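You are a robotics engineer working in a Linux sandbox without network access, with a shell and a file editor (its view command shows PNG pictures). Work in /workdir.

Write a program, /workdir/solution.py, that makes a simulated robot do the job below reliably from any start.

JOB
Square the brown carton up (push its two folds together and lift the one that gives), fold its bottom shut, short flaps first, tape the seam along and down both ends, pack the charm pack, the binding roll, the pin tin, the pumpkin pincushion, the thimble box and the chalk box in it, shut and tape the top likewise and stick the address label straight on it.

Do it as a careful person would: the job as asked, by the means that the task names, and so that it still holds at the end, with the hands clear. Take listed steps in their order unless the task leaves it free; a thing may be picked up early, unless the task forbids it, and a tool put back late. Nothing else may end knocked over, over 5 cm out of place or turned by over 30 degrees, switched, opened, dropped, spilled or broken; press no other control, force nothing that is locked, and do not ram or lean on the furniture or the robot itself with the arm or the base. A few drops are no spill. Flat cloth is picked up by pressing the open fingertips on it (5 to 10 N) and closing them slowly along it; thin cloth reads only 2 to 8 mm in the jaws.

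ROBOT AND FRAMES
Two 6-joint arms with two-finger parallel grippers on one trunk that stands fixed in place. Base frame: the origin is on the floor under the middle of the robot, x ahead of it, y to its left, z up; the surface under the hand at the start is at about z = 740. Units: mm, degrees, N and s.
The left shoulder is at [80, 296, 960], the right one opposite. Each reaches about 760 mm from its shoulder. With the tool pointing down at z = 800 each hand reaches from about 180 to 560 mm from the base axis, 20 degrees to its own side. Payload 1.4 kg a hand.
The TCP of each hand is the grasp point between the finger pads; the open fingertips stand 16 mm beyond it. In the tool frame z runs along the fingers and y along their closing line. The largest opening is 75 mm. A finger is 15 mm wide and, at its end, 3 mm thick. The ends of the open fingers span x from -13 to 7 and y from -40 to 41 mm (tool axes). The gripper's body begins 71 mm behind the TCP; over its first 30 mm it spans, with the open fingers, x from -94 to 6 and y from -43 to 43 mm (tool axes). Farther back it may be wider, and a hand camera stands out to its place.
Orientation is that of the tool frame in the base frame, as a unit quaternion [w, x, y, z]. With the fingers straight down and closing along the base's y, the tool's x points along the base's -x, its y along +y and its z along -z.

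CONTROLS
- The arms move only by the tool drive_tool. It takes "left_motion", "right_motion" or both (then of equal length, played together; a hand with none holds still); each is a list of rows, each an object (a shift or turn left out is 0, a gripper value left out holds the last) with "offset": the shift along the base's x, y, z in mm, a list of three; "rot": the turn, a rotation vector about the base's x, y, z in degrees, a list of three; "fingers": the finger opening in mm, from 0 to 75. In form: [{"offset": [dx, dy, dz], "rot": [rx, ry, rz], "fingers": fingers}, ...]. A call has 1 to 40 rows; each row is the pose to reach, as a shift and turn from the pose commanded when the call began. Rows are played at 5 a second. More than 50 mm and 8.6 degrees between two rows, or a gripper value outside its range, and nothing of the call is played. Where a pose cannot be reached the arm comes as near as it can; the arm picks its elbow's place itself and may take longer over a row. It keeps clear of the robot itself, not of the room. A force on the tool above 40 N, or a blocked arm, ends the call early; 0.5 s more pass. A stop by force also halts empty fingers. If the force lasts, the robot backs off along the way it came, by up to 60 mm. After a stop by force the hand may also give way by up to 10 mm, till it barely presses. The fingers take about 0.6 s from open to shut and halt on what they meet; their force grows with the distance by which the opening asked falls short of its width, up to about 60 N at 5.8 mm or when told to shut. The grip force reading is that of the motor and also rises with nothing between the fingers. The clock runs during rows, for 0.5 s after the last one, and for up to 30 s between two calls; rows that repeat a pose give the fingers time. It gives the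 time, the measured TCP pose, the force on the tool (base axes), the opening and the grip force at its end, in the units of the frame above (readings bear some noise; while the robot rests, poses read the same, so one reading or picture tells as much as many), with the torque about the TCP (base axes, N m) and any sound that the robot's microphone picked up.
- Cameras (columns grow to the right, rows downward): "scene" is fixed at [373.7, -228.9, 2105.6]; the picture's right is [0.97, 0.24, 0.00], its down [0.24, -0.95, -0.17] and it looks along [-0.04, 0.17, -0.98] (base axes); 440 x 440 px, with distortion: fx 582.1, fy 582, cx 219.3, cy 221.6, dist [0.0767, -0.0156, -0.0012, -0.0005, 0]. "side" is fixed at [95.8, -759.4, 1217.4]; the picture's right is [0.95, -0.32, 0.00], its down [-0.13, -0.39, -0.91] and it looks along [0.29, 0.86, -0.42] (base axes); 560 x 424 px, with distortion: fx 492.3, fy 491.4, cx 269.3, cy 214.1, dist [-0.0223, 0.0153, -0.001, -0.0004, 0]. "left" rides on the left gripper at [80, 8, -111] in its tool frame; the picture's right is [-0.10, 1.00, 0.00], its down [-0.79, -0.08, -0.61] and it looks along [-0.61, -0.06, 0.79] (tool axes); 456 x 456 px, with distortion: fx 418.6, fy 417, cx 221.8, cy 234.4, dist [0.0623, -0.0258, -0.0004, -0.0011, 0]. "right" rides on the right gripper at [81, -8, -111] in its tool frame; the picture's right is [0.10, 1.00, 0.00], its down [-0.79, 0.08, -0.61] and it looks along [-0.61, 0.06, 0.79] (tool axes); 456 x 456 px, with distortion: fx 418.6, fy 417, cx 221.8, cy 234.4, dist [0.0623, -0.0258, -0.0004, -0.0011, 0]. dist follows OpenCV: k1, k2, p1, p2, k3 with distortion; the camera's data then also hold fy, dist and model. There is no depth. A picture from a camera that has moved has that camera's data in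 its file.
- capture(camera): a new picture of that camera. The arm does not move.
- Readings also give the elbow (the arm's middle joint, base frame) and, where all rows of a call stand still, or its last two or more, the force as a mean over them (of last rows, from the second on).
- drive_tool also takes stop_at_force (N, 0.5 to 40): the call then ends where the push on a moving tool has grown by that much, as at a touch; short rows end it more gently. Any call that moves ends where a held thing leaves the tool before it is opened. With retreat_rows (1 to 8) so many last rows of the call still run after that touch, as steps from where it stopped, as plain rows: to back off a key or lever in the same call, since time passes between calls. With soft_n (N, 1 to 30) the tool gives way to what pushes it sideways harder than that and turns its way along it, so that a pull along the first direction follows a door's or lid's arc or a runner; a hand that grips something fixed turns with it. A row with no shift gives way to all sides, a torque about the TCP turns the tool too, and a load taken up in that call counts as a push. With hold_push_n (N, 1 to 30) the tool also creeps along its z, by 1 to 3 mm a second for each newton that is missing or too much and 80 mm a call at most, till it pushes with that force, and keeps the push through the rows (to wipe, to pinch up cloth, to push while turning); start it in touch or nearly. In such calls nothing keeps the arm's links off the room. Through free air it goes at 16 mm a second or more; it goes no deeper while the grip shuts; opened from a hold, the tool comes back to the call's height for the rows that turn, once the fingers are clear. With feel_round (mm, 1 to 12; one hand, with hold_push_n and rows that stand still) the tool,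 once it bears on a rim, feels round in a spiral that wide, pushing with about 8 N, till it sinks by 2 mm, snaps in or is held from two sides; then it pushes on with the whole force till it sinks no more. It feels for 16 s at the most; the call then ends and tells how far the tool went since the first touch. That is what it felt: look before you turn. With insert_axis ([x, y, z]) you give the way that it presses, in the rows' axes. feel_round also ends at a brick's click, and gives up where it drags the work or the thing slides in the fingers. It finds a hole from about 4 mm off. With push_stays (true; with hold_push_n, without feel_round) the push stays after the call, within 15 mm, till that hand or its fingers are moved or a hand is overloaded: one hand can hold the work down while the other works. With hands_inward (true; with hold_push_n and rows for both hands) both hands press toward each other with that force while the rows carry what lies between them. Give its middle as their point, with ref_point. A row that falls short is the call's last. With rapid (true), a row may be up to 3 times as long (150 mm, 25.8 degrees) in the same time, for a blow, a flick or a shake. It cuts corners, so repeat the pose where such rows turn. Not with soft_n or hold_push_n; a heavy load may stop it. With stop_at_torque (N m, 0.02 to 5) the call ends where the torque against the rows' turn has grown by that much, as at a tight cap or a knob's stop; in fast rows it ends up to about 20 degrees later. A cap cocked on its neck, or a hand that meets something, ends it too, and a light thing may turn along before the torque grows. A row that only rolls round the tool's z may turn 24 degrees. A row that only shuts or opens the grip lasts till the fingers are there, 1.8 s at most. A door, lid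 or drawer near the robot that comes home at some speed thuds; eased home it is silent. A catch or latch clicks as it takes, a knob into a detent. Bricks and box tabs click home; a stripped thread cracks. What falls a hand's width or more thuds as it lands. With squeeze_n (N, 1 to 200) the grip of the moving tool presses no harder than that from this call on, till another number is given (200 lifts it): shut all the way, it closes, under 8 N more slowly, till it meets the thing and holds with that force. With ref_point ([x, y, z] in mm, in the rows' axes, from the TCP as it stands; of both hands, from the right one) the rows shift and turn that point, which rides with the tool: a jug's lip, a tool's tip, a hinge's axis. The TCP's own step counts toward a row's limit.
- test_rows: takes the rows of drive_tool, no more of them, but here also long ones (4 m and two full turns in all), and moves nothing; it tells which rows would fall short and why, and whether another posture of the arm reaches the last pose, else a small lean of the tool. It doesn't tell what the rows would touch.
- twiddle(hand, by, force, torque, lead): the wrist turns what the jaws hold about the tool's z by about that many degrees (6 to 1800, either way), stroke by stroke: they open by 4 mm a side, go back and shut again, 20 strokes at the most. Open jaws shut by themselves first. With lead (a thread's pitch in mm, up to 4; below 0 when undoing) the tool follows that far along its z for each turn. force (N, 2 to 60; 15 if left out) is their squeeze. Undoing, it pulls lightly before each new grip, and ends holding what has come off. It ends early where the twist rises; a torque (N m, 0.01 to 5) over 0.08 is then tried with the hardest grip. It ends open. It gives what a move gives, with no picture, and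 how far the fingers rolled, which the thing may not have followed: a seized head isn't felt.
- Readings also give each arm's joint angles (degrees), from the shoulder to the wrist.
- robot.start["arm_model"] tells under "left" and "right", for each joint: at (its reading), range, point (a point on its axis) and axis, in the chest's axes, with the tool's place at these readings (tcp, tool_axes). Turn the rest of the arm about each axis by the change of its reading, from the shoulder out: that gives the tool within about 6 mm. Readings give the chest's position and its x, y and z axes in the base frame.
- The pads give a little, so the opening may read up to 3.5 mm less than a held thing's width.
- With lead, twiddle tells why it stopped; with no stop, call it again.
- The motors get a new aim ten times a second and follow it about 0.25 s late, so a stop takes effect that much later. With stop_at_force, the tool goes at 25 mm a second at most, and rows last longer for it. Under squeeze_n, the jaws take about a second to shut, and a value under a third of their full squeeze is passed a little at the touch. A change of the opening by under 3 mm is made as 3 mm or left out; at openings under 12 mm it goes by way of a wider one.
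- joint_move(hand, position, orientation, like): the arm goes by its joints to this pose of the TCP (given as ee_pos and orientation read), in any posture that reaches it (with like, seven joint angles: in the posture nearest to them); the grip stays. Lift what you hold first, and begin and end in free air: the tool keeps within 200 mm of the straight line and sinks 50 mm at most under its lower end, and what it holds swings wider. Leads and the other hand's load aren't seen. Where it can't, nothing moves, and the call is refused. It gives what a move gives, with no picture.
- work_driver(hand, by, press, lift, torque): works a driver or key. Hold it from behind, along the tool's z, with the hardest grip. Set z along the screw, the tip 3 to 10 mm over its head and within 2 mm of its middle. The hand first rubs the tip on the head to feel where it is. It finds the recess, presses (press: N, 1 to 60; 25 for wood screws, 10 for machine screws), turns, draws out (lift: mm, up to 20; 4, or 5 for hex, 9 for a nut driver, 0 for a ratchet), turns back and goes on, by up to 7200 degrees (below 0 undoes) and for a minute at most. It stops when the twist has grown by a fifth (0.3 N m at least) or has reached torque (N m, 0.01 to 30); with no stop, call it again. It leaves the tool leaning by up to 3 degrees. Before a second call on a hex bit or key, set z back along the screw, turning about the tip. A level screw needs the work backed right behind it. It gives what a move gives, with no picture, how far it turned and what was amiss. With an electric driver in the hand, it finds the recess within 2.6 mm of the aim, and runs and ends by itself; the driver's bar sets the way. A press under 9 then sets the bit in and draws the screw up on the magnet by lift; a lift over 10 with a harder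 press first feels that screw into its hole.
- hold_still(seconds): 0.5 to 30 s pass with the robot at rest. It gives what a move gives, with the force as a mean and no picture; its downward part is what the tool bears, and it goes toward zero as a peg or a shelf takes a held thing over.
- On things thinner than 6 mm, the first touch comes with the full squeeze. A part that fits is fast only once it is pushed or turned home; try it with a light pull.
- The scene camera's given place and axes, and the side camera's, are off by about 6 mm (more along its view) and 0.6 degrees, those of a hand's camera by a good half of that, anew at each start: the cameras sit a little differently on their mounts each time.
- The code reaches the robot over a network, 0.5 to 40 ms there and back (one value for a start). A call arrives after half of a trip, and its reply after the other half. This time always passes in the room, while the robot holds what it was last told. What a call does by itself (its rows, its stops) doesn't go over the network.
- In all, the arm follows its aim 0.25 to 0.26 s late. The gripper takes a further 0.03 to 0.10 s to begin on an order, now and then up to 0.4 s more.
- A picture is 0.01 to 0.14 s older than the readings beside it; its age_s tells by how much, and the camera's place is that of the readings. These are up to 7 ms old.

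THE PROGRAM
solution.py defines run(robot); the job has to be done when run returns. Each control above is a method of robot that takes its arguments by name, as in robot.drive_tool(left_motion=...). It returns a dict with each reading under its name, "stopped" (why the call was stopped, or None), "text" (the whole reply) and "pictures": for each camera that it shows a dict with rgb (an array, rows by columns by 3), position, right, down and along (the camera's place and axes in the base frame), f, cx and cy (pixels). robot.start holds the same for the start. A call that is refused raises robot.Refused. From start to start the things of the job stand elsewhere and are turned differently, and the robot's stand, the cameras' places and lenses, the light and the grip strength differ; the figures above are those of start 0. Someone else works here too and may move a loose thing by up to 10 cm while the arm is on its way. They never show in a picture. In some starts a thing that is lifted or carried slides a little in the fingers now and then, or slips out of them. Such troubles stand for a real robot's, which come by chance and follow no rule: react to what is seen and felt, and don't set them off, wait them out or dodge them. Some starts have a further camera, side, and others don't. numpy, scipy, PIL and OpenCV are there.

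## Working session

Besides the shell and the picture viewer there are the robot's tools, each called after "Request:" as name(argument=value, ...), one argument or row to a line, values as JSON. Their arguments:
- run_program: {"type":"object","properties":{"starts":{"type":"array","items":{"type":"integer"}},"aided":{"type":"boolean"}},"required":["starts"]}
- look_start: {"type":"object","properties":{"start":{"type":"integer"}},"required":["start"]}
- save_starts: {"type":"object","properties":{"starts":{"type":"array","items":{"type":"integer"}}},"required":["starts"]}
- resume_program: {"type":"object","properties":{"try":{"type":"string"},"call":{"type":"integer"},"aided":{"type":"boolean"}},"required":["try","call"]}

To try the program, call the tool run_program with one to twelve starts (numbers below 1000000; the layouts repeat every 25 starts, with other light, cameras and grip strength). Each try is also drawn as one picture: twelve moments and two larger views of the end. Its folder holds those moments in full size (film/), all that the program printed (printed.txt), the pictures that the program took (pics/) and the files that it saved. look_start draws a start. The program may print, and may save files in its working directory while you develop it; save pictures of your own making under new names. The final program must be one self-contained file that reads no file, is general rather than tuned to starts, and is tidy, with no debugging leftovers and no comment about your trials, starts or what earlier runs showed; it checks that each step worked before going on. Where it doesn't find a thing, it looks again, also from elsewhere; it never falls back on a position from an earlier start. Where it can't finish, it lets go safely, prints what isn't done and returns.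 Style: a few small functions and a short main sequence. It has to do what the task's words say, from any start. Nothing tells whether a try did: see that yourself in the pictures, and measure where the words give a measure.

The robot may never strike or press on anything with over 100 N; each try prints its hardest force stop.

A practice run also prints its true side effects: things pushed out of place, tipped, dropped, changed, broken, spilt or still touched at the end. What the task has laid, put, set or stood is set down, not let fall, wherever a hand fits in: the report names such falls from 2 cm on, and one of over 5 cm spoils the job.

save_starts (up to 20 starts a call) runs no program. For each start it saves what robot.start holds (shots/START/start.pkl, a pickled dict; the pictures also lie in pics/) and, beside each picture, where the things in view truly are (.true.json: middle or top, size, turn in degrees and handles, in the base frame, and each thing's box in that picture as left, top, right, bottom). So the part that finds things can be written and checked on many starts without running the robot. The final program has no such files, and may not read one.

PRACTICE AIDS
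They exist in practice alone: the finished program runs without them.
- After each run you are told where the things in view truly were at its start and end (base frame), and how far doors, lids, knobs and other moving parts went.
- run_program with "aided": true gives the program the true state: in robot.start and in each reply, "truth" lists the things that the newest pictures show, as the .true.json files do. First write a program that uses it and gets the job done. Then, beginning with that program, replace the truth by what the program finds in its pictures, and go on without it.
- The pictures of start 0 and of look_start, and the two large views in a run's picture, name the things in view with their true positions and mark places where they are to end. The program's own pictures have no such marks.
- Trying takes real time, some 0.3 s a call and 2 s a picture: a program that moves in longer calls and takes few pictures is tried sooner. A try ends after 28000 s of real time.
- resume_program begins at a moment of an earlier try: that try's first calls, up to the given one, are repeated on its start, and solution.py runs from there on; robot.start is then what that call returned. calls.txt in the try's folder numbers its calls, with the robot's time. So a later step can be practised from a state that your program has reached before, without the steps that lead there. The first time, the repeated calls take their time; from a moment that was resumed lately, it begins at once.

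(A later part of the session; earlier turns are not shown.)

```bash
cd /workdir && cat src/things.py
```

```text
# ---------------------------------------------------------------- the things on the table

RED = like((1.1, 0.1, 0), (0.62, 0.3, 9))
SLATE = like((0.11, 0.3, -0.8), (0.13, 0.22, 1.0))
WHITE = like((0.17, 0.17, 0.65), (0.17, 0.25, 0.7))
PALETTE = dict(table=(0, 0.02, -0.1), teal=(-0.36, 0.06, -0.1), green=(0, -0.45, -0.3), grey=(0.12, 0.23, -0.1),
               white=(0.19, 0.13, 0.5), tan=(0.28, -0.14, 0), purple=(0.46, 0.58, -0.8), pink=(0.5, 0.11, 0),
               orange=(0.66, -0.46, -0.2), red=(1.15, 0.14, -0.9))
REACH = np.any([np.linalg.norm((GRID - shoulder(hand))[..., :2], axis=2) < 800 for hand in SIDE], axis=0)
ROUND = np.array([(cos(a), sin(a), z) for z in (-1, 1) for a in range(0, 360, 30)])
SQUARE = np.tile(CUBE, (3, 1))
PLUMP = np.array([(r * cos(a), r * sin(a), z) for r, z in ((0.65, -1), (1, -0.5), (1, 0.25), (0.6, 0.85)) for a in range(0, 360, 30)])
GOODS = {  # form, size, and the percentages of its colours
    "pumpkin pincushion": (PLUMP, (51, 51, 32), dict(orange=92, green=4, tan=4)),
    "chalk box": (CUBE, (66, 42, 20), dict(white=54, pink=23, red=23)),
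    "thimble box": (CUBE, (36, 36, 32), dict(purple=40, white=38, grey=14, table=8)),
    "binding roll": (ROUND, (52, 52, 38), dict(green=44, tan=40, table=13, white=3)),
    "charm pack": (CUBE, (55, 55, 24), dict(tan=48, grey=31, white=21)),
    "pin tin": (ROUND, (50, 50, 21), dict(white=48, table=21, grey=19, teal=12))}


def placed(numbers):
    """The frame on the table at an x, a y and a yaw."""
    return upright((*numbers[:2], TABLE), numbers[2])


def part(form, centre, size):
    return form * np.array(size) / 2 + centre


def rigid(*parts):
    """The shape of a thing that is made of these convex parts."""
    return lambda numbers: placed(numbers) * np.array(parts)


FLAT = rigid(part(CUBE, (0, 70, 3), (242, 200, 6)), part(CUBE, (0, -70, 10), (242, 200, 5)), part(CUBE, (0, 0, 4), (234, 338, 6)))
GUN = rigid(part(SQUARE, (-90.5, -17, 29), (127, 22, 30)), part(ROUND, (34, 10, 54), (72, 72, 2)))
LABEL = rigid(part(CUBE, (0, 0, 75), (90, 56, 0.4)))
BULK = dict(  # the centres and sizes of the blocks that each thing fills
    carton=[((0, 0, 6), (242, 340, 12))],
    gun=[((-90, -17, 29), (128, 24, 30)), ((34, 10, 29), (108, 80, 58)), ((34, 10, 29), (80, 108, 58)), ((117, -22, 28), (76, 82, 56))],
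    label=[((37.5, 0, 38), (118, 120, 76)), ((0, 0, 75), (90, 56, 2))],
    **{name: [(size[2] / 2 * Z, size)] for name, (_, size, _) in GOODS.items()})


def bulk(name, frame):
    return [Block(frame * Pose(centre), size) for centre, size in BULK[name]]


def note(g, name, frame):
    g.frames[name], g.things[name] = frame, bulk(name, frame)
    return frame


def solids(blocks):
    return [block.corners for block in blocks]


def filled(colours):
    """The tone of anything but bare table, with each edge halfway up its blur."""
    apart = np.linalg.norm((colours - np.float32((0, 0.01, -0.1))) / np.float32((0.085, 0.16, 1.6)), axis=2)
    tones = np.clip(2.5 * (apart / np.maximum(1, 0.42 * cv2.dilate(apart, disc(3))) - 1), -1, 1)
    return cv2.morphologyEx(tones, cv2.MORPH_CLOSE, disc(2))


def card(colours):
    """The tone of brown card, from its dark inside to its grey sheen."""
    warmth = colours[..., 0] + 0.45 * colours[..., 1]
    return np.min([3 - np.abs(warmth - 0.32) / 0.06, 2.6 - 20 * colours[..., 1] - 5 * colours[..., 2].clip(0.2, None) + 1], axis=0).clip(-1, 1)


def likeness(views, mix, height, radius, hidden):
    """For each place on the table, how well the colours round it match a mix, up to 1."""
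    shares = 1e-3
    for view in views:
        colours = view.sample(view.colours, GRID + height * Z).reshape(-1, 3)
        nearest = cdist(colours, list(PALETTE.values()), "sqeuclidean", w=(1, 1, 0.02)).argmin(1).reshape(GRID.shape[:2])
        shares = shares + np.eye(len(PALETTE))[nearest] * view.shows(GRID + height * Z, hidden)[..., None]
    shares = np.abs(cv2.filter2D(shares, -1, disc(radius // 4)))
    return np.sqrt(shares / shares.sum(2, keepdims=True)) @ np.sqrt([mix.get(colour, 0) / 100 for colour in PALETTE])


def ever(views, tone):
    """The places on the table that some picture shows in a tone."""
    return np.any([view.sample(view.free & (tone(view.colours) > 0), GRID) > 0.5 for view in views], axis=0)


def patches(places):
    """The connected patches of a map, less its specks, the largest first."""
    count, numbers = cv2.connectedComponents(cv2.morphologyEx(np.uint8(places), cv2.MORPH_OPEN, disc(2)))
    return sorted((numbers == number for number in range(1, count)), key=np.sum, reverse=True)


def map_clutter(g, views, bare):
    """Notes whatever else stands on the table; what is large and white is a leaning board."""
    g.things["clutter"], g.things["boards"], white = [], [], ever(views, WHITE)
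    seen = np.any([view.shows(GRID, solids(g.blocks() + BODY[2:3]), 4) > 0.99 for view in views], axis=0)
    for lump in patches(seen & ~bare & cv2.erode(g.table, disc(2))):
        board = white[lump].sum() > 500 + 0.5 * lump.sum()
        foot = patches(lump & (np.cumsum(lump, 0) < 8))[0] if board else lump
        centre, size, yaw = cv2.minAreaRect(np.float32(GRID[foot][:, :2]))
        if board:
            face = placed((*centre, wrap(yaw + 90 * np.argmin(size), 180))) * Pose(-min(size) / 2 * X, rotmat(30 * Y))
            g.things["boards"].append(Block(face * Pose((31, 0, 150)), (64, max(size) + 6, 310)))
        else:
            g.things["clutter"].append(Block(placed((*centre, yaw)) + 20 * Z, (*size, 40)))


def find(g, views, name, tone, shape, height, yaws, within=True):
    """The x, y and yaw of a thing, or None if the pictures do not show it."""
    hidden = solids(g.blocks(name, "clutter"))
    numbers, rating = spot(views, tone, shape, height, yaws, hidden, g.table & REACH & within)
    for spread, grain in ((10, 1.2), (4, 0.6)):
        numbers, contrast = fit(views, tone, shape, numbers, spread * vec(1, 1, 1.5 * (len(yaws) > 1)), hidden, grain)
    log(name, numbers, "%.2f %.2f" % (rating, contrast))
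    return numbers if rating > 0.2 and contrast > 0.15 else None


def find_flat(g, views):
    """The frame of the flat carton, with y toward the fold where its short panel lies on top."""
    numbers = find(g, views, "carton", card, FLAT, 8, range(-90, 90, 6))
    if numbers is not None:
        slots = placed(numbers) * np.array([[(x, y + d, 10) for x in (-105, -85, -65, 65, 85, 105) for y in (30, -30)] for d in range(-7, 8)])
        darkness = 0
        for view in views:
            light = view.sample(view.colours[..., 2], slots)
            darkness += (np.median(light, 0) - light.min(0)) * (view.shows(slots, ()).min(0) > 0.99)
        return note(g, "carton", placed(numbers + 180 * Z * darkness.reshape(-1, 2).sum(0).argmax()))


def find_gun(g, views):
    """The frame of the tape gun, with x from its handle to its roller."""
    numbers = find(g, views, "gun", RED, GUN, 48, range(0, 360, 8))
    if numbers is not None:
        return note(g, "gun", placed(numbers))


def find_label(g, views):
    """The frame under the label, with x from its free end onto the feeder."""
    likely = likeness(views, dict(grey=50, white=50), 75, 50, solids(g.blocks("label", "clutter"))) > 0.75
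    numbers = find(g, views, "label", WHITE, LABEL, 75, range(0, 180, 8), likely)
    if numbers is not None:
        ends = placed(numbers) * np.array([[(x, y, 75) for x in (70, -70)] for y in range(-50, 51, 10)])
        slate = sum(view.sample(SLATE(view.colours) * view.free, ends).sum(0) for view in views)
        return note(g, "label", placed(numbers + 180 * Z * slate.argmax()))


def find_good(g, views, name):
    """The frame under one of the goods."""
    form, size, mix = GOODS[name]
    likely = likeness(views, mix, 16, 26, solids(g.blocks(*GOODS, "clutter"))) * (g.table & REACH)
    yaws = range(0, 180, 10) if form is CUBE else (0,)
    numbers = find(g, views, name, filled, rigid(part(form, size[2] / 2 * Z, size)), size[2] / 2, yaws, likely > max(0.85, likely.max() - 0.03))
    if numbers is not None:
        return note(g, name, placed(numbers))


FINDERS = dict(carton=find_flat, gun=find_gun, label=find_label, **{name: functools.partial(find_good, name=name) for name in GOODS})


def take_stock(g, views):
    """Maps the table and notes the frames of all things, with None for those that the pictures do not show."""
    bare = ever(views, lambda colours: -filled(colours))
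    wide = np.uint8(sum(patch for patch in patches(bare) if patch.sum() > 500))
    g.table = cv2.fillConvexPoly(wide, cv2.convexHull(cv2.findNonZero(wide)), 1)
    g.frames = {name: finder(g, views) for name, finder in FINDERS.items()}
    map_clutter(g, views, bare)


def locate(g, name):
    """Looks for a thing where it was last seen, then from other sides and all over the table; gives its frame."""
    brink = GRID[g.table > 0][:, 0].min()
    last = np.mean(solids(g.things[name]), (0, 1)) if name in g.things else vec(brink + 200, 0, TABLE)
    nearer, views = min(SIDE, key=lambda hand: norm(last - shoulder(hand))), []
    for point, turn in [(last, 0), (last, 40), *((vec(brink + 200, y, TABLE), 0) for y in (200, -100, -450))]:
        views += look(g, point, SIDE if views or name == "carton" else [nearer], turn)
        frame = FINDERS[name](g, views)
        if frame is not None:
            return frame
    raise Failed(f"the {name} is not to be seen")


def notice_moves(g, views):
    """Finds the loose things anew where the pictures show bare table in their place."""
    for name in ("gun", "label", *GOODS):
        if name in g.things and g.frames[name] and not packed(g, name):
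            block, hidden = g.things[name][0], solids(g.blocks(name, "clutter"))
            points = block.pose * (0.5 * ROUND * block.half)[None]
            if sum((view.shows(points, hidden) * view.sample(filled(view.colours), points)).mean() for view in views) < -0.3:
                log("MOVED", name)
                g.frames[name] = FINDERS[name](g, views)


def on_table(g, points):
    i, j = np.int32((points - GRID[0, 0])[:, :2].T / 4 + 0.5)
    return g.table[i.clip(0, len(GRID) - 1), j.clip(0, GRID.shape[1] - 1)].all()


def clearance(g, blocks, brink=0):
    """For each place, the mm to the nearest block, or to so far beyond the table's edge."""
    free = cv2.dilate(g.table, disc(brink // 4))
    for solid in solids(blocks):
        cv2.fillConvexPoly(free, cv2.convexHull(np.int32((solid - GRID[0, 0])[:, 1::-1] / 4 + 0.5)), 0)
    return 4 * cv2.distanceTransform(free, cv2.DIST_L2, 5)


def away(point):
    """For each place, the mm along the table to a point."""
    return np.linalg.norm(GRID[..., :2] - point[:2], axis=2)


def touch_table(g, hand):
    """Sets a hand's fingertips on a free place of the table; gives the arm and its joint angles there."""
    arm = g.arms[hand]
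    handy = np.minimum(clearance(g, g.blocks()), 60) - np.abs(away(shoulder(hand)) - 390) / 6 - np.abs(GRID[..., 1]) / 20
    place = GRID.reshape(-1, 3)[handy.argmax()]
    pose, _ = best((tip(place, R) for R in attitudes(hand, place, (10, 25, 40))), lambda p: [room(arm, p, 0, g.blocks())])
    travel(g, hand, pose + 60 * Z, 0)
    g.move(**{hand: pose + 20 * Z})
    hanging = arm.lag[2]
    for depth in range(-10, 40, 5):
        g.move(speed=25, **{hand: pose + -depth * Z})
        if arm.lag[2] < hanging - 12:
            touch = arm, arm.q
            g.move(**{hand: pose + 100 * Z})
            travel(g, hand, PARK[hand], 75)
            return touch
    raise Failed(f"the {hand} hand does not feel the table")


def get_ready(g):
    """Calibrates the arms and the cameras, and finds the things."""
    views = survey(g)
    pairs = matches(views)
    calibrate(g, views, pairs)
    take_stock(g, views)
    g.play({hand: [(PARK[hand], 0 * Z)] for hand in SIDE})
    calibrate(g, views, pairs, [touch_table(g, hand) for hand in SIDE])
    take_stock(g, views)
```

```bash
cd /workdir && cat src/carton.py
```

```text
# ---------------------------------------------------------------- the carton

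FAR, LEFT, NEAR, RIGHT = range(4)  # its walls and flaps; far and near are the long ones


@dataclasses.dataclass
class Carton:
    """The opened carton. Its rim frame lies in the end that is worked on: z out of it, x through the far wall."""
    rim: Pose
    skew: float = 0  # degrees out of square
    flaps: tuple = (0, 0, 0, 0)  # how far those at the rim are folded in
    foot: float = 0  # and those at the other end

    def but(self, **changes):
        return dataclasses.replace(self, **changes)

    def folded(self, angles):
        return self.but(flaps=[angles.get(k, angle) for k, angle in enumerate(self.flaps)])

    @property
    def height(self):
        return 104 + 68 * cos(self.foot)

    @property
    def stands(self):
        return self.rim.R[2, 2] > 0.9

    def hinge(self, k):
        """The frame on a flap's crease, with x outward."""
        s = 1 if k < 2 else -1
        if k % 2:
            return self.rim * upright((0, 102 * s, -4), 90 * k + self.skew)
        return self.rim * upright(72 * s * vec(cos(self.skew), sin(self.skew), 0), 90 * k)

    def flap(self, k, angle):
        return self.hinge(k) * Pose(R=rotmat(-angle * Y))

    def blocks(self):
        blocks = []
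        for k, angle in enumerate(self.flaps):
            hinge, wide, deep = self.hinge(k), (200, 140)[k % 2], (102, 94)[k % 2]
            blocks += [Block(hinge * Pose(-deep / 2 * Z), (4, wide + 4, deep)),
                       Block(hinge * Pose(R=rotmat(-angle * Y)) * Pose(35 * Z), (4, wide - 2, 70)),
                       Block(hinge * Pose(-deep * Z, rotmat(self.foot * Y)) * Pose(-35 * Z), (4, wide - 2, 70))]
        return blocks

    def changed(self, numbers):
        """The carton shifted and turned on the table, skewed, and with its flaps folded further."""
        x, y, yaw, skew, *folds = numbers
        middle = self.rim * (-51 * Z)
        sink = 72 * (cos(self.skew + skew) - cos(self.skew)) * self.rim.R[2, 0]
        return self.but(rim=upright(middle + (x, y, sink), yaw) * (self.rim + -middle), skew=self.skew + skew, flaps=np.add(self.flaps, folds).clip(-8, 95))

    def leaning(self, turn, lean):
        """Tool axes that lean from upright toward a heading in the rim frame."""
        return self.rim.R @ rotmat(turn * Z) @ rotmat(-lean * Y) @ DOWN


def believe(g, carton, *doubts):
    g.carton, g.doubts, g.things["carton"] = carton, doubts, carton.blocks()
    return carton


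def track(g, *guesses, hands=SIDE, skew=4, bent=()):
    """Looks at the carton and fits each guess to the pictures, with the flaps that may be bent; gives the first unless another is clearly better."""
    believe(g, *guesses)
    views = []
    for turn, wide, least in ((0, 40, 0.38), (45, 80, 0.3), (-45, 60, 0.25)):
        views += look(g, np.mean(solids(g.things["carton"]), (0, 1)), hands, turn, 450)
        hidden, fits = solids(g.blocks("carton")), []
        for carton in guesses:
            for spread, grain in (((wide, wide, wide / 3, skew, 0, 0, 0, 0), 3), ((5, 5, 3, skew / 2, *10 * np.isin(range(4), bent)), 0.8)):
                numbers, contrast = fit(views, card, lambda n: solids(carton.changed(n).blocks()), np.zeros(8), spread, hidden, grain)
                carton = carton.changed(numbers)
            fits.append((contrast - 0.03 * len(fits), carton))
        contrast, carton = max(fits, key=lambda pair: pair[0])
        state(g, "track %s skew %.0f flaps %s %s" % (DEV.off(carton), carton.skew, np.round(carton.flaps), ["%.2f" % f[0] for f in fits]))
        if contrast > least:
            return believe(g, carton)
    raise Failed("the carton is not to be seen")


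def tube(flat, angle):
    """The carton that lies where the flat one did, with its short walls raised by an angle."""
    return Carton(flat * Pose((-51, 70 - 72 * cos(angle), 2 + 72 * sin(angle)), rotmat(-90 * Y)), angle - 90)


def work_spot(g):
    """The place on the table where both hands can best work on the carton, with its seam toward the left shoulder."""
    fixed = clearance(g, g.blocks("carton", "gun", *GOODS), brink=44)
    handy = 3 * np.minimum(fixed, 138) + 1.5 * np.minimum(clearance(g, g.things["gun"], brink=200), 135) - away((446, -190))
    place = GRID.reshape(-1, 3)[handy.argmax()]
    return upright(place, heading(shoulder("left") - place) - 94)


def work_space(g):
    """The room that the carton takes as it is stood up and turned over."""
    return [Block(g.spot * Pose(40 * Z), (220, 235, 80))]


# ---------------------------------------------------------------- squaring up

def at_folds(flat, x, lift=0, height=7):
    """The hands at the two folds of the flat carton, the right one on its arc as that fold rises by an angle."""
    left = tip(vec(x, 173, 3.5), rotmat(-39 * X) @ DOWN)
    radius = np.interp(lift, (30, 60), (140, 132))
    right = tip(vec(x, -36 - radius * cos(lift), height + 1.5 + radius * sin(lift)), axes(vec(0, 0.15, -1), Y))
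    return dict(left=flat * left, right=flat * right)


def astride(flat, angle):
    """The right hand with its fingers 50 mm apart, one on either side of the raised fold."""
    lean = min(30, 87 - angle / 2)
    slope = min(90 - angle, lean)
    fold = vec(0, -30 - 144 * cos(angle), 5 + 144 * sin(angle))
    return flat * tip(fold + 25 * vec(0, cos(lean) + 2 * sin(lean) * sin(slope) / cos(slope), -sin(lean)), rotmat(lean * X) @ rotmat(-28 * Y) @ DOWN)


def swept(flat, there):
    """The room that the flat carton takes as it slides to another place, is folded over to the left there and is tipped up."""
    slide = [block for share in (1, 0.6, 0.3) for block in bulk("carton", flat.toward(there, share)) if there is not flat]
    folding = Block(there * Pose(172 * Y, rotmat(27 * X)) * Pose((0, 70, 40)), (242, 140, 80))
    tipping = Block(there * Pose((121, 75, 0), rotmat(-40 * Y)) * Pose((72, 0, 10)), (150, 214, 20))
    return [*slide, folding, tipping]


def plan_squaring(g, flat):
    """Where the flat carton is to lie, and where along its folds the hands are to push."""
    fixed = g.blocks("carton", *GOODS)
    crowding = min(0, apart(g.things["carton"], fixed) - 8)

    def slack(there, x):
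        yield ((there * (70 * Y))[0] - 335) / 5
        yield 50 * on_table(g, there * vec((-60, -170, 0), (-60, 185, 0))) - 30
        for lift in (0, 90):
            yield from (room(g.arms[hand], pose + there.R @ (0, 8 * SIDE[hand], 2), 10, fixed) for hand, pose in at_folds(there, x, lift).items())
        *slide, folding, tipping = swept(flat, there)
        yield from (apart([block], fixed) - crowding for block in slide)
        yield apart(g.things["label"], [folding]) + 5
        yield max(1, apart([tipping], fixed))

    def rate(option):
        cost, there, x = option
        yield 12 - cost / 50
        yield from (spare * (2.5 if there is flat else 1) for spare in slack(there, x))
        yield 12 - cost / 50 - len(in_way(g, swept(flat, there)))

    places = [placed(numbers) for numbers in itertools.product(range(340, 521, 15), range(-330, -59, 10), range(-8, 21, 4))]
    moves = [(0, flat)] + [(50 + np.dot(flat.gap(there), (0.4, 1.5)), there) for there in places]
    options = sorted(((cost + abs(x), there, x) for cost, there in moves for x in (0, -30)), key=lambda option: option[0])
    (_, there, x), rating = best(options, rate)
    log("squaring", np.round(there.p - flat.p)[:2], there.gap(flat)[1], x, rating)
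    check(rating > -3, "there is no room to square the carton up")
    return there, x


def still_there(g, flat):
    """Makes sure, with the hands over it, that the flat carton has not been moved."""
    shift, contrast = fit([View(g, name) for name in ("scene", *SIDE)], card, lambda n: flat * (FLAT(n) - TABLE * Z), np.zeros(3), (15, 15, 5), solids(g.blocks("carton")), 1.5)
    log("still", shift, "%.2f" % contrast)
    check(norm(shift) < 14 and contrast > 0.12, "the carton has been moved")


def drag(g, flat, there, force=8):
    """Slides the flat carton along the table under the open fingertips of both hands."""
    def pull(way):
        return force * (0.45 * unit(way[-1].p - way[-2].p) - Z)

    def rate(arm, option):
        number, way = option
        yield 15 - number / 12
        yield from (room(arm, pose, 50, *surroundings) for pose in (way[0] + 40 * Z, *way, way[-1] + 40 * Z))
        yield off_body(arm, arm.command(way[-1], pull(way))) + 2

    ways = {}
    for hand, s in SIDE.items():
        surroundings = g.blocks("carton"), g.things["carton"], partner(g, hand)
        tracks = [[flat.toward(there, share) * vec(x, s * y, 11 - s) for share in np.linspace(0, 1, 6)] for y in (110, 70) for x in (-30, -70, 20)]
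        options = [[tip(p, attitudes(hand, p, [lean], [turn], [turn])[0]) for p in track]
                   for lean in (15, 25, 0, 35, 45) for turn in (0, 30, -30) for track in tracks]
        (number, ways[hand]), rating = best(enumerate(options), functools.partial(rate, g.arms[hand]))
        log("drag", number, rating)
        check(rating > -3, f"the {hand} hand has no room to slide the carton")
        travel(g, hand, ways[hand][0] + 40 * Z, 50)
    still_there(g, flat)
    g.move(speed=80, **{hand: way[0] for hand, way in ways.items()})
    g.move(push=dict.fromkeys(SIDE, -force * Z), **{hand: way[0] for hand, way in ways.items()})
    g.move(speed=40, push={hand: pull(way) for hand, way in ways.items()}, **ways)
    state(g, "dragged")
    g.move(speed=80, **{hand: [g.arms[hand].pose, way[-1] + 40 * Z] for hand, way in ways.items()})
    g.left.idle = g.right.idle = True


def raise_fold(g, flat, x, height):
    """Pushes the two folds together and lifts the right one; tells whether it gives, and then the left hand stays at its fold."""
    across, start = flat.R[:, 1], at_folds(flat, x, 0, height)

    def squeeze(force, *angles):
        g.move(speed=45, push=dict(left=-force * across - (4 + force / 12) * Z, right=force * across),
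               left=start["left"], right=[at_folds(flat, x, angle, height)["right"] for angle in angles])
        state(g, "fold %d %.0f" % (angles[-1], g.right.lag @ across))
        return -32 < g.right.lag @ across < 12

    for hand, s in SIDE.items():
        travel(g, hand, start[hand] + 8 * s * across + 70 * Z, 20 * (hand == "right"))
    still_there(g, flat)
    g.move(speed=80, **{hand: start[hand] + 8 * s * across + 8 * Z for hand, s in SIDE.items()})
    push = dict(left=-2 * Z, right=g.right.lag * Z / g.right.give(Z))
    g.move(speed=30, push=push, **{hand: [start[hand] + 8 * s * across, start[hand]] for hand, s in SIDE.items()})
    if squeeze(6, 0) and squeeze(18, 0) and squeeze(18, 12):
        if squeeze(6, 20, 30, 45):
            squeeze(2, 60, 75, 90)
            squeeze(0.5, 70, 50)
            g.move(speed=80, right=[g.right.goal + -45 * across, g.right.goal + (60 * Z - 60 * across)])
            return True
        squeeze(6, 30, 12, 0)
    g.move(speed=80, **{hand: [start[hand] + 15 * s * across + lift * Z for lift in (5, 70)] for hand, s in SIDE.items()})
    g.left.idle = g.right.idle = True
    return False


def open_flat(g):
    """Opens the flat carton part of the way."""
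    heights, g.carton, g.spot = itertools.cycle((7, 9, 5, 11)), None, work_spot(g)
    for _ in range(10):
        flat = locate(g, "carton")
        there, x = plan_squaring(g, flat)
        if make_room(g, swept(flat, there) + work_space(g)):
            continue
        if there is not flat:
            drag(g, flat, there)
            note(g, "carton", there)
        elif raise_fold(g, flat, x, next(heights)):
            return check(track(g, tube(flat, 45), tube(flat, 4), hands=["right"], skew=10).skew > -70, "the carton falls flat again")
    raise Failed("the carton does not open")


def square_up(g):
    """Holds the raised fold so far past upright that the carton springs back to square."""
    carton = g.carton
    flat = carton.rim * tube(Pose(), carton.skew + 90).rim.inv()
    first, across = carton.skew + 90, flat.R[:, 1]
    travel(g, "right", astride(flat, first) * Pose(-50 * Z) + -12 * across, 50)
    g.move(speed=60, right=astride(flat, first) + -12 * across)
    g.play(dict(right=[(astride(flat, angle), 2.5 * across - np.interp(angle, (70, 100), (0, 6)) * Z) for angle in np.linspace(first, 100, 12)]))
    g.move(push=dict(right=across - 8 * Z), right=astride(flat, 100), left=g.left.goal)
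    state(g, "astride", True)
    g.move(left=[g.left.goal + (15 * across + 30 * Z), g.left.goal + (110 * across + 130 * Z)])
    park(g, "left")
    g.move(speed=60, push=dict(right=-4 * Z), right=[astride(flat, angle) for angle in (115, 130, 139)])
    g.wait(12)
    state(g, "over", True)
    g.move(speed=60, right=[astride(flat, 120), astride(flat, 100) + 40 * Z, astride(flat, 90) + 80 * Z])
    check(abs(track(g, tube(flat, 88), skew=10).skew) < 6, "the carton does not stay square")


# ---------------------------------------------------------------- folding the flaps

def pinching(carton, k, along, R):
    """The grasp of a flap, in its own frame, by a hand that has these axes while the flap is upright."""
    return carton.flap(k, 0).inv() * tip(carton.flap(k, 0) * vec(0, along, 46 + carton.flaps[k] / 8), R)


def take_flap(g, hand, k, along, R):
    """Grips a flap, to work on it at its crease; gives the hand's pose for any angle of it."""
    carton, arm = g.carton, g.arms[hand]
    grasp = pinching(carton, k, along, R)
    pose = carton.flap(k, carton.flaps[k]) * grasp
    travel(g, hand, pose * Pose(-45 * Z), 45 - carton.flaps[k] / 5)
    g.move(speed=80, **{hand: pose})
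    g.grip(rows=4, squeeze=35, **{hand: 0})
    check(1 < arm.width < 6, "the flap is not in the fingers")
    arm.point = grasp.inv() * (along * Y)
    return lambda angle: carton.flap(k, angle) * grasp


def leave_flap(g, hand):
    arm = g.arms[hand]
    g.move(**{hand: arm.pose})
    g.grip(**{hand: 28})
    arm.point = FINGERTIPS
    g.move(speed=80, **{hand: arm.goal * Pose(-55 * Z)})


def bring_back(g):
    """Slides the standing carton back to the work spot by a long flap, if it has strayed; gives the carton."""
    carton = g.carton
    there = carton.but(rim=g.spot + carton.height * Z)
    if np.all(carton.rim.gap(there.rim) < vec(24, 8)) or min(carton.flaps[::2]) > 65:
        return carton

    def rate(option):
        hand, k, along, R = option
        for each, out in itertools.product((carton, there), (0, 45)):
            pose = each.flap(k, each.flaps[k]) * pinching(carton, k, along, R) * Pose(-out * Z)
            yield room(g.arms[hand], pose, 45, g.blocks("carton"), np.delete(each.blocks(), 3 * k + 1).tolist())

    options = [(hand, k, s * along * (1 - k), carton.leaning(-90 * s, lean)) for hand, s in SIDE.items() for k in (FAR, NEAR)
               for along, lean in ((0, 0), (30, 20), (45, 35), (70, 52), (82, 66), (82, 74)) if lean < 40 or carton.flaps[2 - int(s)] > 60]
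    (hand, k, *hold), rating = best(options, rate)
    log("bring back", *carton.rim.gap(there.rim), hand, k, hold[0], rating)
    if rating < 2 and np.all(carton.rim.gap(there.rim) < vec(34, 11)):
        return carton
    check(rating > -4, "no hand can fetch the carton back")
    held = take_flap(g, hand, k, *hold)
    g.move(speed=50, **{hand: there.rim * carton.rim.inv() * held(carton.flaps[k]) + 2 * Z})
    leave_flap(g, hand)
    return track(g, there)


def fold_short_flap(g, k):
    """Bends a short flap in by the right hand's grip, then pushes it past level with the upper finger till its crease has set."""
    carton, s = bring_back(g), 2 - k
    if carton.flaps[k] > 60:
        return
    held = take_flap(g, "right", k, 20 * s, carton.leaning(carton.skew, 20))

    def pressing(angle, width=48):
        R = held(np.interp(angle, (52, 75, 126), (52, 40, 14))).R
        return tip(carton.flap(k, angle) * vec(2, 20 * s, 47), R) * Pose(-width / 2 * s * Y)

    g.move(spin=25, push=dict(right=-3 * Z), right=[held(angle) for angle in np.linspace(carton.flaps[k], 52, 4)])
    believe(g, carton.folded({k: 25}))
    g.right.point = FINGERTIPS + 24 * s * Y
    g.move(push=dict(right=-6 * Z), right=held(52))
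    state(g, "bent", True)
    for angle, width, force in ((55, 32, 6), (70, 48, 4)):
        g.move(push=dict(right=-force * Z), fingers=dict(right=width), right=pressing(angle, width))
    state(g, "opened", True)
    for angle in (85, 100, 112, 125):
        g.lead("right", [pressing(angle)], [-unit(carton.flap(k, angle).R[:, 0] + 2 * Z)])
        believe(g, carton.folded({k: 50}))
        state(g, "crease %d %.0f" % (angle, norm(g.right.push)), angle > 120)
    g.wait(12)
    g.move(speed=60, right=[pressing(112), pressing(85), pressing(85) + 75 * Z])
    g.right.point = FINGERTIPS
    check(track(g, carton.folded({k: 72}), carton.folded({k: 10})).flaps[k] > 60, "the short flap does not stay folded")


def bridge(g):
    """Holds both short flaps down under the backs of the right fingers; gives the pose from which the hand came."""
    carton, keel = g.carton, vec(-52, 0, -13)
    above, *pressing = (Pose(carton.rim * vec(-4, 0, height), rotmat(-15 * carton.rim.R[:, 1]) @ carton.leaning(-90, lean)) * Pose(-keel)
                        for height, lean in ((80, -24), (25, -35), (10, -35), (-4, -35)))
    travel(g, "right", above, 0)
    g.right.point = keel
    g.lead("right", pressing, near=3)
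    state(g, "bridge %.0f" % norm(g.right.push), True)
    return above


def fold_long_flap(g, k):
    """Bends a long flap in by the left hand's grip, over the short ones, and holds it till its crease has set."""
    carton = bring_back(g)
    above = bridge(g) if max(carton.flaps[::2]) < 25 else None
    held = take_flap(g, "left", k, 82 * (1 - k), carton.leaning(-90, 72 if k == FAR else 66))

    def wrist_up(angle):
        """The hand on the flap, with its wrist raised where it would otherwise be aimed at the robot's body."""
        poses = [tip(held(angle) * FINGERTIPS, rotmat(rise * carton.rim.R[:, 0]) @ held(angle).R) for rise in range(0, 19, 3)]
        return max(poses, key=lambda pose: min(4, g.left.margin(pose), off_body(g.left, g.left.command(pose, -8 * Z))))

    g.move(spin=25, push=dict(left=-8 * Z), left=[held(angle) for angle in np.linspace(carton.flaps[k], 38, 3)])
    believe(g, carton.folded({k: 20}))
    state(g, "half", True)
    check(g.left.width < 9, "the long flap jams on the short ones")
    if above:
        g.move(speed=80, right=above)
        g.right.point, g.right.idle = FINGERTIPS, True
    g.move(spin=25, push=dict(left=-8 * Z), left=[wrist_up(53), wrist_up(66), wrist_up(79)])
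    state(g, "bent w%d" % g.left.width, True)
    g.wait(15)
    g.move(push=dict(left=-3 * Z), left=[wrist_up(62), held(45)])
    leave_flap(g, "left")
    check(track(g, carton.folded({k: 43}), bent=[k]).flaps[k] > 30, "the long flap does not stay folded")


# ---------------------------------------------------------------- standing up and turning over

def lay_down(g):
    """Clamps the taped carton between the open left fingers and the right fingertips, and turns it onto its far wall."""
    if g.carton.foot:
        return
    carton, ground, hub = g.carton, g.spot * upright(-20 * X, -12), Pose((-20, 0, -52))
    hubs = [carton.rim * hub, *(ground * Pose((a / 3, 0, 121 * cos(a) + 94 * sin(a) + 3 * sin(2 * a)), rotmat(a * Y)) for a in range(0, 91, 15))]
    turning = [carton.but(rim=frame * hub.inv()).blocks() for frame in hubs]
    choices = dict(left=[(12 - pitch / 2, rotmat(spin * Y) @ axes(-Y, -Z) @ rotmat(pitch * Y)) for spin in range(-75, 31, 15) for pitch in range(0, 21, 5)],
                   right=[(12 * R[:, 2] @ ground.R[:, 1], R) for R in attitudes("right", ground.p, range(32, 91, 8), range(0, 121, 8), range(-105, 106, 15))])

    def way(hand, R):
        stations = [(hubs[0], 135), *((frame, 105) for frame in hubs), (hubs[-1], 135)]
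        return [tip(frame * (SIDE[hand] * y * Y), frame.R @ R if hand == "left" else R) for frame, y in stations]

    def rate(hand, option):
        yield option[0]
        for pose, blocks in zip(way(hand, option[1]), [turning[0], *turning, turning[-1]]):
            yield room(g.arms[hand], pose, 70 * (hand == "left"), g.blocks("carton"), blocks)

    ways = {}
    for hand in SIDE:
        (liking, R), rating = best(choices[hand], functools.partial(rate, hand))
        log("flank", liking, np.round((R if hand == "left" else ground.R.T @ R)[1] * 10), rating)
        check(rating > -3, "there is no room beside the carton")
        ways[hand] = way(hand, R)
        travel(g, hand, ways[hand][0], 70 * (hand == "left"))
    lying = Carton(hubs[-1] * hub.inv() * Pose(-104 * Z, rotmat(180 * Y)), foot=90)
    believe(g, carton, lying)
    g.move(speed=40, **{hand: poses[1] for hand, poses in ways.items()})
    for force, first, last in ((4, 1, 3), (8, 2, 6), (8, 6, -1)):
        push = {hand: -force * s * ground.R[:, 1] for hand, s in SIDE.items()}
        g.move(speed=40, spin=20, push=push, **{hand: poses[first:last] for hand, poses in ways.items()})
        state(g, "rolled", True)
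    g.move(speed=60, **{hand: poses[-2:] for hand, poses in ways.items()})
    check(track(g, lying, carton, skew=0).foot, "the carton has not rolled over")


def stand_up(g):
    """Raises the lying carton by its upper flap and stands it on the work spot."""
    if g.carton.stands:
        return
    carton, body = g.carton, Pose((74, 0, g.carton.height))
    standing = carton.but(rim=g.spot + carton.height * Z)
    start, end = carton.rim * (Pose(R=rotmat(-90 * Y)) * body).inv(), g.spot * Pose(-74 * X)

    def way(pitch, slant, camera):
        R = axes(vec(0, sin(slant), -cos(slant)), camera * vec(0, cos(slant), sin(slant)))

        def hold(ground, tilt, deep=28, ahead=0, below=25):
            """The hand on the flap of the tilted carton, by how deep in and how far below it the lower finger is."""
            edge = ground * Pose(R=rotmat((tilt - 90) * Y)) * body * Pose((72, 0, 70))
            return edge * Pose((-below, 0, -deep), rotmat(ahead * Y)) * tip(25 * X, R)

        return [hold(start, 0, -30, pitch, 12), hold(start, 0, 13, pitch, 16), hold(start, pitch / 2, 21, pitch / 2, 2), hold(start, pitch),
                *(hold(start.toward(end, s) + 32 * Z, pitch + (72 - pitch) * s) for s in (0, 0.33, 0.67, 1)), hold(end + Z, 72),
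                hold(end, 90, 30, -18, 29), hold(end, 90, -15, -18, 29)]

    def rate(option):
        hand, pitch, slant, camera = option
        yield 20 - abs(slant) / 8 - (pitch - 30) / 2
        for k, pose in enumerate(way(pitch, slant, camera)):
            yield room(g.arms[hand], pose, 50, g.blocks("carton"), carton.blocks()[3:] if k < 2 else ())

    (hand, *choice), rating = best(itertools.product(SIDE, (30, 40, 50), range(-70, 71, 10), (1, -1)), rate)
    poses = way(*choice)
    log("stand", hand[0], *choice, rating)
    check(rating > 0, "no hand can raise the carton")
    park(g, OTHER[hand])
    travel(g, hand, poses[0], 50)
    g.move(speed=60, **{hand: poses[1:4]})
    g.grip(rows=4, squeeze=30, **{hand: 0})
    state(g, "gripped", True)
    check(g.arms[hand].width > 1, "the flap is not in the fingers")
    believe(g, standing, carton)
    g.move(speed=80, **{hand: poses[4:9]})
    g.grip(**{hand: 35})
    g.move(speed=60, **{hand: poses[9:]})
    check(track(g, standing, carton).stands, "the carton does not stand")
```

```bash
cd /workdir && cat src/tape.py src/main.py src/dev.py
```

```text
# ---------------------------------------------------------------- taping

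TAPING = Pose((-52, -17, 30), axes(vec(sin(10), 0, -cos(10)), X))  # the grasp of the gun, with the camera over its roll
ROLLER = vec(141, -50, 29)


def heard(g, sound):
    return re.search(rf"\b{sound}\b", g.reply["text"]) is not None


def turn_gun(g):
    """Lays the gun down beside the work spot, turned so that the right hand can grasp it for taping."""
    def slack(frame):
        yield g.right.margin(frame * TAPING) - 3
        yield apart(bulk("gun", frame), work_space(g))
        yield from reaching(g, "right", "gun", frame, TAPING)

    def rate(frame):
        yield 14 - np.dot(gun.gap(frame), (1 / 40, 1 / 60))
        yield from slack(frame)
        yield from reaching(g, "right", "gun", frame, grasps("gun", 0)[0])
        yield 50 * on_table(g, frame * vec((-50, 0, 0), (30, 70, 0), (30, -60, 0))) - 30
        yield apart(bulk("gun", frame), g.blocks("gun"))

    for _ in range(3):
        gun = g.frames["gun"] or locate(g, "gun")
        if min(slack(gun)) > -3:
            return
        frames = [upright(gun.p + (x, y, 0), yaw) for x in range(-160, 121, 20) for y in range(-140, 101, 20) for yaw in range(0, 121, 8)]
        frame, rating = best(frames, rate)
        log("rest", np.round(frame.p - gun.p)[:2], heading(frame.R[:, 0]), rating)
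        check(rating > -3, "there is no room to turn the gun")
        shift(g, "gun", [frame])
    raise Failed("the gun cannot be grasped for taping")


def rolling(rim, along, height, turn):
    """The right hand with the gun's roller over the seam; a positive turn lets the handle trail. Either way it points a little to the near side."""
    past_elbow = np.clip(heading(rim.inv() * shoulder("left")) - 88, 0, 12)
    R = rotmat(np.interp(turn, (-54, 0, 42), (past_elbow, 0, -5)) * Z) @ rotmat(turn * X) @ np.column_stack([-Z, -Y, -X])
    return rim * Pose((0, along, height), R) * Pose(-ROLLER) * TAPING


def roll(g, stations, ahead=0, down=0, speed=40):
    """Takes the roller through some stations with a push, which the left hand backs along the seam; tells whether tape came off."""
    arm, rim = g.right, g.carton.rim
    push, poses = vec(0, ahead, -down), [rolling(rim, *station) for station in stations]
    pushes = dict(right=rim.R @ push, left=g.left.push * Z - 0.7 * ahead * rim.R[:, 1])
    target, ripped = poses[-1] * arm.point, False
    for _ in range(4):
        g.move(speed=speed, spin=25, push=pushes, right=poses, left=g.left.goal)
        ripped, miss = ripped or heard(g, "rip"), (target - arm.pose * arm.point) @ rim.R
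        log("roll", stations[-1], np.round(-miss), np.round(arm.force @ rim.R))
        check(norm(miss) < 28, "the roller has left its way")
        if norm(miss[push == 0]) < 4.5:
            break
        poses = [arm.goal + rim.R @ (0.9 * miss * (push == 0))]
    return ripped


def bear_down(g, force):
    """Holds the carton to the table with the left hand, pressing lightly at first to feel that it is there."""
    for push in (max(6, -g.left.push[2]), force):
        g.move(push=dict(left=-push * Z), left=g.left.goal)
        check(norm(g.left.lag) < 16, "the left hand finds no hold on the carton")


def lift_off(g):
    """Takes the left hand off the carton, parting the fingers first so that their tips come free of the card."""
    g.move(left=g.left.goal)
    g.grip(left=36)
    g.move(left=g.left.goal + g.carton.rim.R @ (0, 32, 28))
    park(g, "left")


def hold_seam(g):
    """Presses both long flaps shut with the left hand, a fingertip on each."""
    def pose(height, lean=50):
        return tip(g.carton.rim * vec(0, 40, height), g.carton.leaning(-88, lean))

    ajar = min(g.carton.flaps[::2]) < 70
    travel(g, "left", pose(75), 75)
    for height, width in ((40, 58), (26, 36), (13, 28), (5, 28)):
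        g.lead("left", [pose(height)], near=5)
        state(g, "seam %.0f" % norm(g.left.push))
        check(height > 20 or not ajar or norm(g.left.push) > 2, "the fingers have missed the flaps")
        g.grip(left=width)
    g.move(push=dict(left=g.left.push - 3 * Z), left=max((pose(5, lean) for lean in range(32, 45, 3)), key=lambda steep: min(0, g.left.margin(steep))))
    bear_down(g, 17)
    state(g, "seam held", True)
    believe(g, g.carton.but(flaps=(90,) * 4), g.carton.but(flaps=(52, 87) * 2))


def hold_aside(g):
    """Holds the carton down on the far side of the seam, clear of the gun's way over its left end."""
    rim, blocks = g.carton.rim, g.things["carton"]
    way = [arm_balls(g.right, rolling(rim, *station), 22) for station in ((60, 14, -54), (115, 14, -54), (113, -45, -54), (120, -45, -35))]
    way = [np.concatenate(column) for column in zip(*way)]
    options = [tip(rim * vec(46, 62, 3), R) for R in attitudes("left", rim.p, range(20, 66, 9), range(-90, 16, 15)) if sticks(R, Z)]

    def rate(pose):
        yield g.left.margin(pose * Pose(-25 * Z) + 10 * Z) + 5
        yield joints("left", pose)[0][2] - 60  # a bent elbow stays clear of the gun's handle
        yield room(g.left, pose, 0, (), blocks)
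        yield between([column[16:] for column in arm_balls(g.left, pose, 0)], way)

    pose, rating = best(options, rate)
    log("aside", pose.R[:, 2] @ rim.R * 10, rating)
    travel(g, "left", pose * Pose(-25 * Z) + 10 * Z, 0)
    g.move(speed=50, left=pose)
    bear_down(g, 12)


def lay_tape(g):
    """Rolls tape up the right end of the carton, along the seam and down the left end, and cuts it; tells whether all of it stuck."""
    travel(g, "right", rolling(g.carton.rim, -140, -20, 42))
    roll(g, [(-122, -42, 42)], speed=60)
    stuck = [roll(g, [(-116, -43, 42), (-116, -41, 42), (-116, -11, 42)], ahead=6.5, speed=20)]
    state(g, "wall", True)
    believe(g, g.carton.but(rim=g.carton.rim * Pose(-g.right.lag @ g.carton.rim.R * Y / 2)), *g.doubts)
    roll(g, [(-119, -10, 42), (-118, 10, 35), (-105, 19, 20), (-90, 17, 5)])
    stuck.append(roll(g, [(-86, 13, 5), (-58, 13, 5)], ahead=1, down=7, speed=30))
    state(g, "mid", True)
    lift_off(g)
    roll(g, [(10, 13, -10), (50, 14, -54)], down=7, speed=30)
    hold_aside(g)
    stuck.append(roll(g, [(92, 14, -54)], down=7))
    state(g, "end", True)
    roll(g, [(98, 16, -54), (113, 16, -54), (122, 10, -54)])
    roll(g, [(123, -10, -54)])
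    stuck.append(roll(g, [(115, -10, -54), (115, -12, -54), (115, -43, -54)], ahead=-7, speed=20))
    state(g, "down", True)
    for turn in (-45, -35, -25, -15):
        g.move(spin=25, push=dict(right=g.right.push), right=rolling(g.carton.rim, 115, -44, turn))
        if heard(g, "snap"):
            break
    roll(g, [(117, -44, turn), (140, -44, turn)])
    state(g, "taped %s" % stuck, True)
    lift_off(g)
    return all(stuck)


def tape(g):
    """Tapes the folded flaps at the rim shut, and lays the gun down where it was taken from."""
    bring_back(g)
    turn_gun(g)
    pick(g, "gun", lambda frame: ("right", TAPING))
    g.right.point = TAPING.inv() * ROLLER
    track(g, g.carton, hands=["left"], skew=1)
    hold_seam(g)
    stuck = lay_tape(g)
    g.right.point = FINGERTIPS
    put(g, "right", g.frames["gun"])
    flaps = track(g, g.carton, *g.doubts, skew=1).flaps
    check(stuck and min(flaps) > 75, "the tape does not hold")


# ---------------------------------------------------------------- the job

TRIES = 5


def free_hand(g, hand):
    """Takes a hand off the work, and lays down what it carries or looks for what it has lost."""
    arm, carried = g.arms[hand], g.arms[hand].carried
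    arm.point = FINGERTIPS
    if carried and holds(arm, *carried):
        g.move(speed=80, **{hand: arm.goal + max(30, TABLE + 240 - arm.goal.p[2]) * Z})
        return put(g, hand, g.frames[carried[0]])
    if carried:
        name, fallen = carried[0], arm.goal * carried[1].inv()
        note(g, name, placed((*fallen.p[:2], heading(fallen.R[:, 0]))))
        g.frames[name] = g.frames[name] if packed(g, name) else None
    let_go(g, hand, min(75, arm.width + 20))
    g.move(speed=80, **{hand: [arm.goal * Pose(-45 * Z), arm.goal * Pose(-45 * Z) + 40 * Z]})
    park(g, hand)


def recover(g):
    """Frees both hands after some trouble, and looks where things are now."""
    with contextlib.suppress(Failed):
        g.move(left=g.left.pose, right=g.right.pose)
    for hand in ("left", "right", "left"):
        with contextlib.suppress(Failed):
            if g.arms[hand].goal.gap(PARK[hand])[0] > 20 or g.arms[hand].carried:
                free_hand(g, hand)
    with contextlib.suppress(Failed):
        if g.carton:
            track(g, g.carton, *g.doubts)


def attempt(g, step, *details):
    """Tries a step a few times; tells whether it has worked."""
    for _ in range(TRIES):
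        try:
            log("STEP", DEV.n, step.__name__, *details)
            step(g, *details)
            return True
        except (Failed, g.robot.Refused) as trouble:
            log("TROUBLE", trouble)
            print("Trouble:", trouble)
            recover(g)
    return False


def tidy_up(g):
    """Puts the tape gun back where it was found, as nearly as the carton lets it, and the hands out of the way."""
    home = g.homes.get("gun")
    if home and np.any(locate(g, "gun").gap(home) > vec(30, 15)):
        places = [home + (x, y, 0) for x, y in itertools.product((-18, 0, 18), repeat=2)]
        shift(g, "gun", [max(places, key=lambda place: min(8, apart(bulk("gun", place), g.things["carton"])) - place.gap(home)[0] / 4)])
        check(np.all(locate(g, "gun").gap(home) < vec(38, 20)), "the gun is not back in its place")
    park(g)


SHUTTING = [(fold_short_flap, LEFT), (fold_short_flap, RIGHT), (fold_long_flap, FAR), (fold_long_flap, NEAR)]
JOB = {"find the things": [(get_ready,)],
       "square the carton up": [(open_flat,), (square_up,)],
       "fold the bottom shut": [(turn_gun,), (stand_up,), *SHUTTING],
       "tape the bottom": [(tape,)],
       "turn the carton over": [(lay_down,), (stand_up,)],
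       **{f"pack the {name}": [(pack, name)] for name in STOWAGE},
       "fold the top shut": SHUTTING,
       "tape the top": [(tape,)],
       "stick the label on": [(stick_label,)]}


def run(robot):
    g, to_do = Rig(robot), list(JOB)
    while to_do and all(attempt(g, *step) for step in JOB[to_do[0]]):
        to_do.pop(0)
    if not attempt(g, tidy_up):
        to_do.append("put the tape gun back")
    print("Not done: " + "; ".join(to_do) if to_do else "The job is done.")

import pickle, re, base64, io, time, zlib
np.set_printoptions(precision=1, suppress=True, linewidth=200)
TRIES = 3; RESUME = None; ARMS = False
class DEV:
    n = 0; g = None; T = {}; views = []; said = []; f = None
def log(*a):
    print(re.sub(r'\[ +', '[', re.sub(' +', ' ', ' '.join('%.1f' % x if isinstance(x, float) else str(x) for x in a))), file=DEV.f, flush=True)
class _Pk(pickle.Pickler):
    def persistent_id(s, o):
        if type(o).__name__ in ('Pose', 'Block', 'View', 'Carton', 'Good', 'Floor', 'Arm', 'Spot') and not isinstance(o, type): return (type(o).__name__, dict(o.__dict__))
class _Up(pickle.Unpickler):
    def persistent_load(s, i):
        o = globals()[i[0]].__new__(globals()[i[0]]); o.__dict__.update(i[1]); return o
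def dumps(o): b = io.BytesIO(); _Pk(b).dump(o); return b.getvalue()
def loads(b): return _Up(io.BytesIO(b)).load()
def keep(g):
    pickle.dump((DEV.n, zlib.compress(dumps(({h: dict(a.__dict__) for h, a in g.arms.items()}, {k: v for k, v in g.__dict__.items() if k not in ('robot', 'arms', 'left', 'right', 'reply', 'views')})))), DEV.st); DEV.st.flush()
class Taped:
    def __init__(s, robot): s.r = robot
    def __getattr__(s, k):
        f = getattr(s.r, k)
        if k in ('start', 'Refused'): return f
        def call(**kw):
            keep(DEV.g) if DEV.g else 0
            r = f(**kw); DEV.n += 1
            DEV.last = {t['name']: t for t in r.get('truth', [])} if k == 'capture' else {}; DEV.T.update(DEV.last); DEV.seen = {n: (t, i) for n, (t, i) in getattr(DEV, 'seen', {}).items() if i > DEV.n - 7}; DEV.seen.update({n: (t, DEV.n) for n, t in DEV.last.items()}); DEV.fresh = {n: t for n, (t, i) in DEV.seen.items()}
            odd = [l for l in r['text'].split('\n') if not l.startswith(('t:', 'left_', 'right_', 'chest', 'left joints', 'right joints', 'taken', 'truth', 'stops so'))]
            if odd or r['stopped']: log('  #%d' % DEV.n, k, r['stopped'], odd)
            return r
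        return call
_rig, _view = Rig.__init__, View.__init__
def _rig2(g, robot):
    DEV.f = open('log.txt', 'w'); DEV.st = open('states.bin', 'wb'); DEV.vf = open('views.bin', 'wb')
    _rig(g, Taped(robot)); DEV.g = g
    if RESUME:
        DEV.n = RESUME[0]
        arms, rest = loads(zlib.decompress(base64.b64decode(RESUME[1])))
        for h, d in arms.items(): g.arms[h].__dict__.update(d)
        g.__dict__.update(rest)
def _view2(v, g, name):
    _view(v, g, name); v.truth = DEV.last; v.n = DEV.n
    pickle.dump(dumps(v), DEV.vf); DEV.vf.flush()
Rig.__init__, View.__init__ = _rig2, _view2
def side(g):
    if 'side' in g.robot.start['pictures'] or RESUME:
        try: g.robot.capture(camera='side')
        except g.robot.Refused: pass
def state(g, tag='', pic=False, show=('brown carton',)):
    if pic: side(g)
    o = []
    for n, t in sorted(DEV.T.items()):
        if 'now' in t: o.append(''.join(w[0] for w in n.split()[2:]).upper()[:2] + '=%d' % t['now'])
        elif n in show: o.append('%s%s y%d t%d' % (n.split()[-1], np.array(t['centre'], int), t['yaw'], t['tilt']))
    a = ' | '.join('%s %s e%s F%s w%.0f' % (h[0], np.round(m.pose * m.point).astype(int), np.round(-m.lag).astype(int), np.round(m.force).astype(int), m.width) for h, m in g.arms.items() if m.goal.gap(PARK[h])[0] > 30)
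    log('#%d' % DEV.n, tag, a if ARMS else '', ' '.join(x for x in o if x not in DEV.said and not x.endswith(('=0', '=1')))); DEV.said = o
def _off(c):
    m = c.rim * (-51 * Z); W = [t['centre'] for n, t in DEV.fresh.items() if n == 'brown carton' or n.endswith('wall')]
    B = np.array([b.pose.p for b in c.blocks()[::3]]); e = [B[cdist([w], B).argmin()] - w for w in W]
    t = DEV.fresh.get('brown carton'); y = heading(c.rim.R[:, 1])
    return '%s yaw %.0f err %s %s' % (np.round(m), y - 90, np.mean(e, 0) if e else '', '%.1f' % wrap(y - t['yaw'], 180) if t else '')
DEV.off = _off; DEV.fresh = {}

def steps(g, first=0, last=99, tries=True):
    for n, s in list(enumerate([s for v in JOB.values() for s in v] + [(tidy_up,)]))[first:last + 1]:
        if not tries: s[0](g, *s[1:])
        elif not attempt(g, *s): break
```

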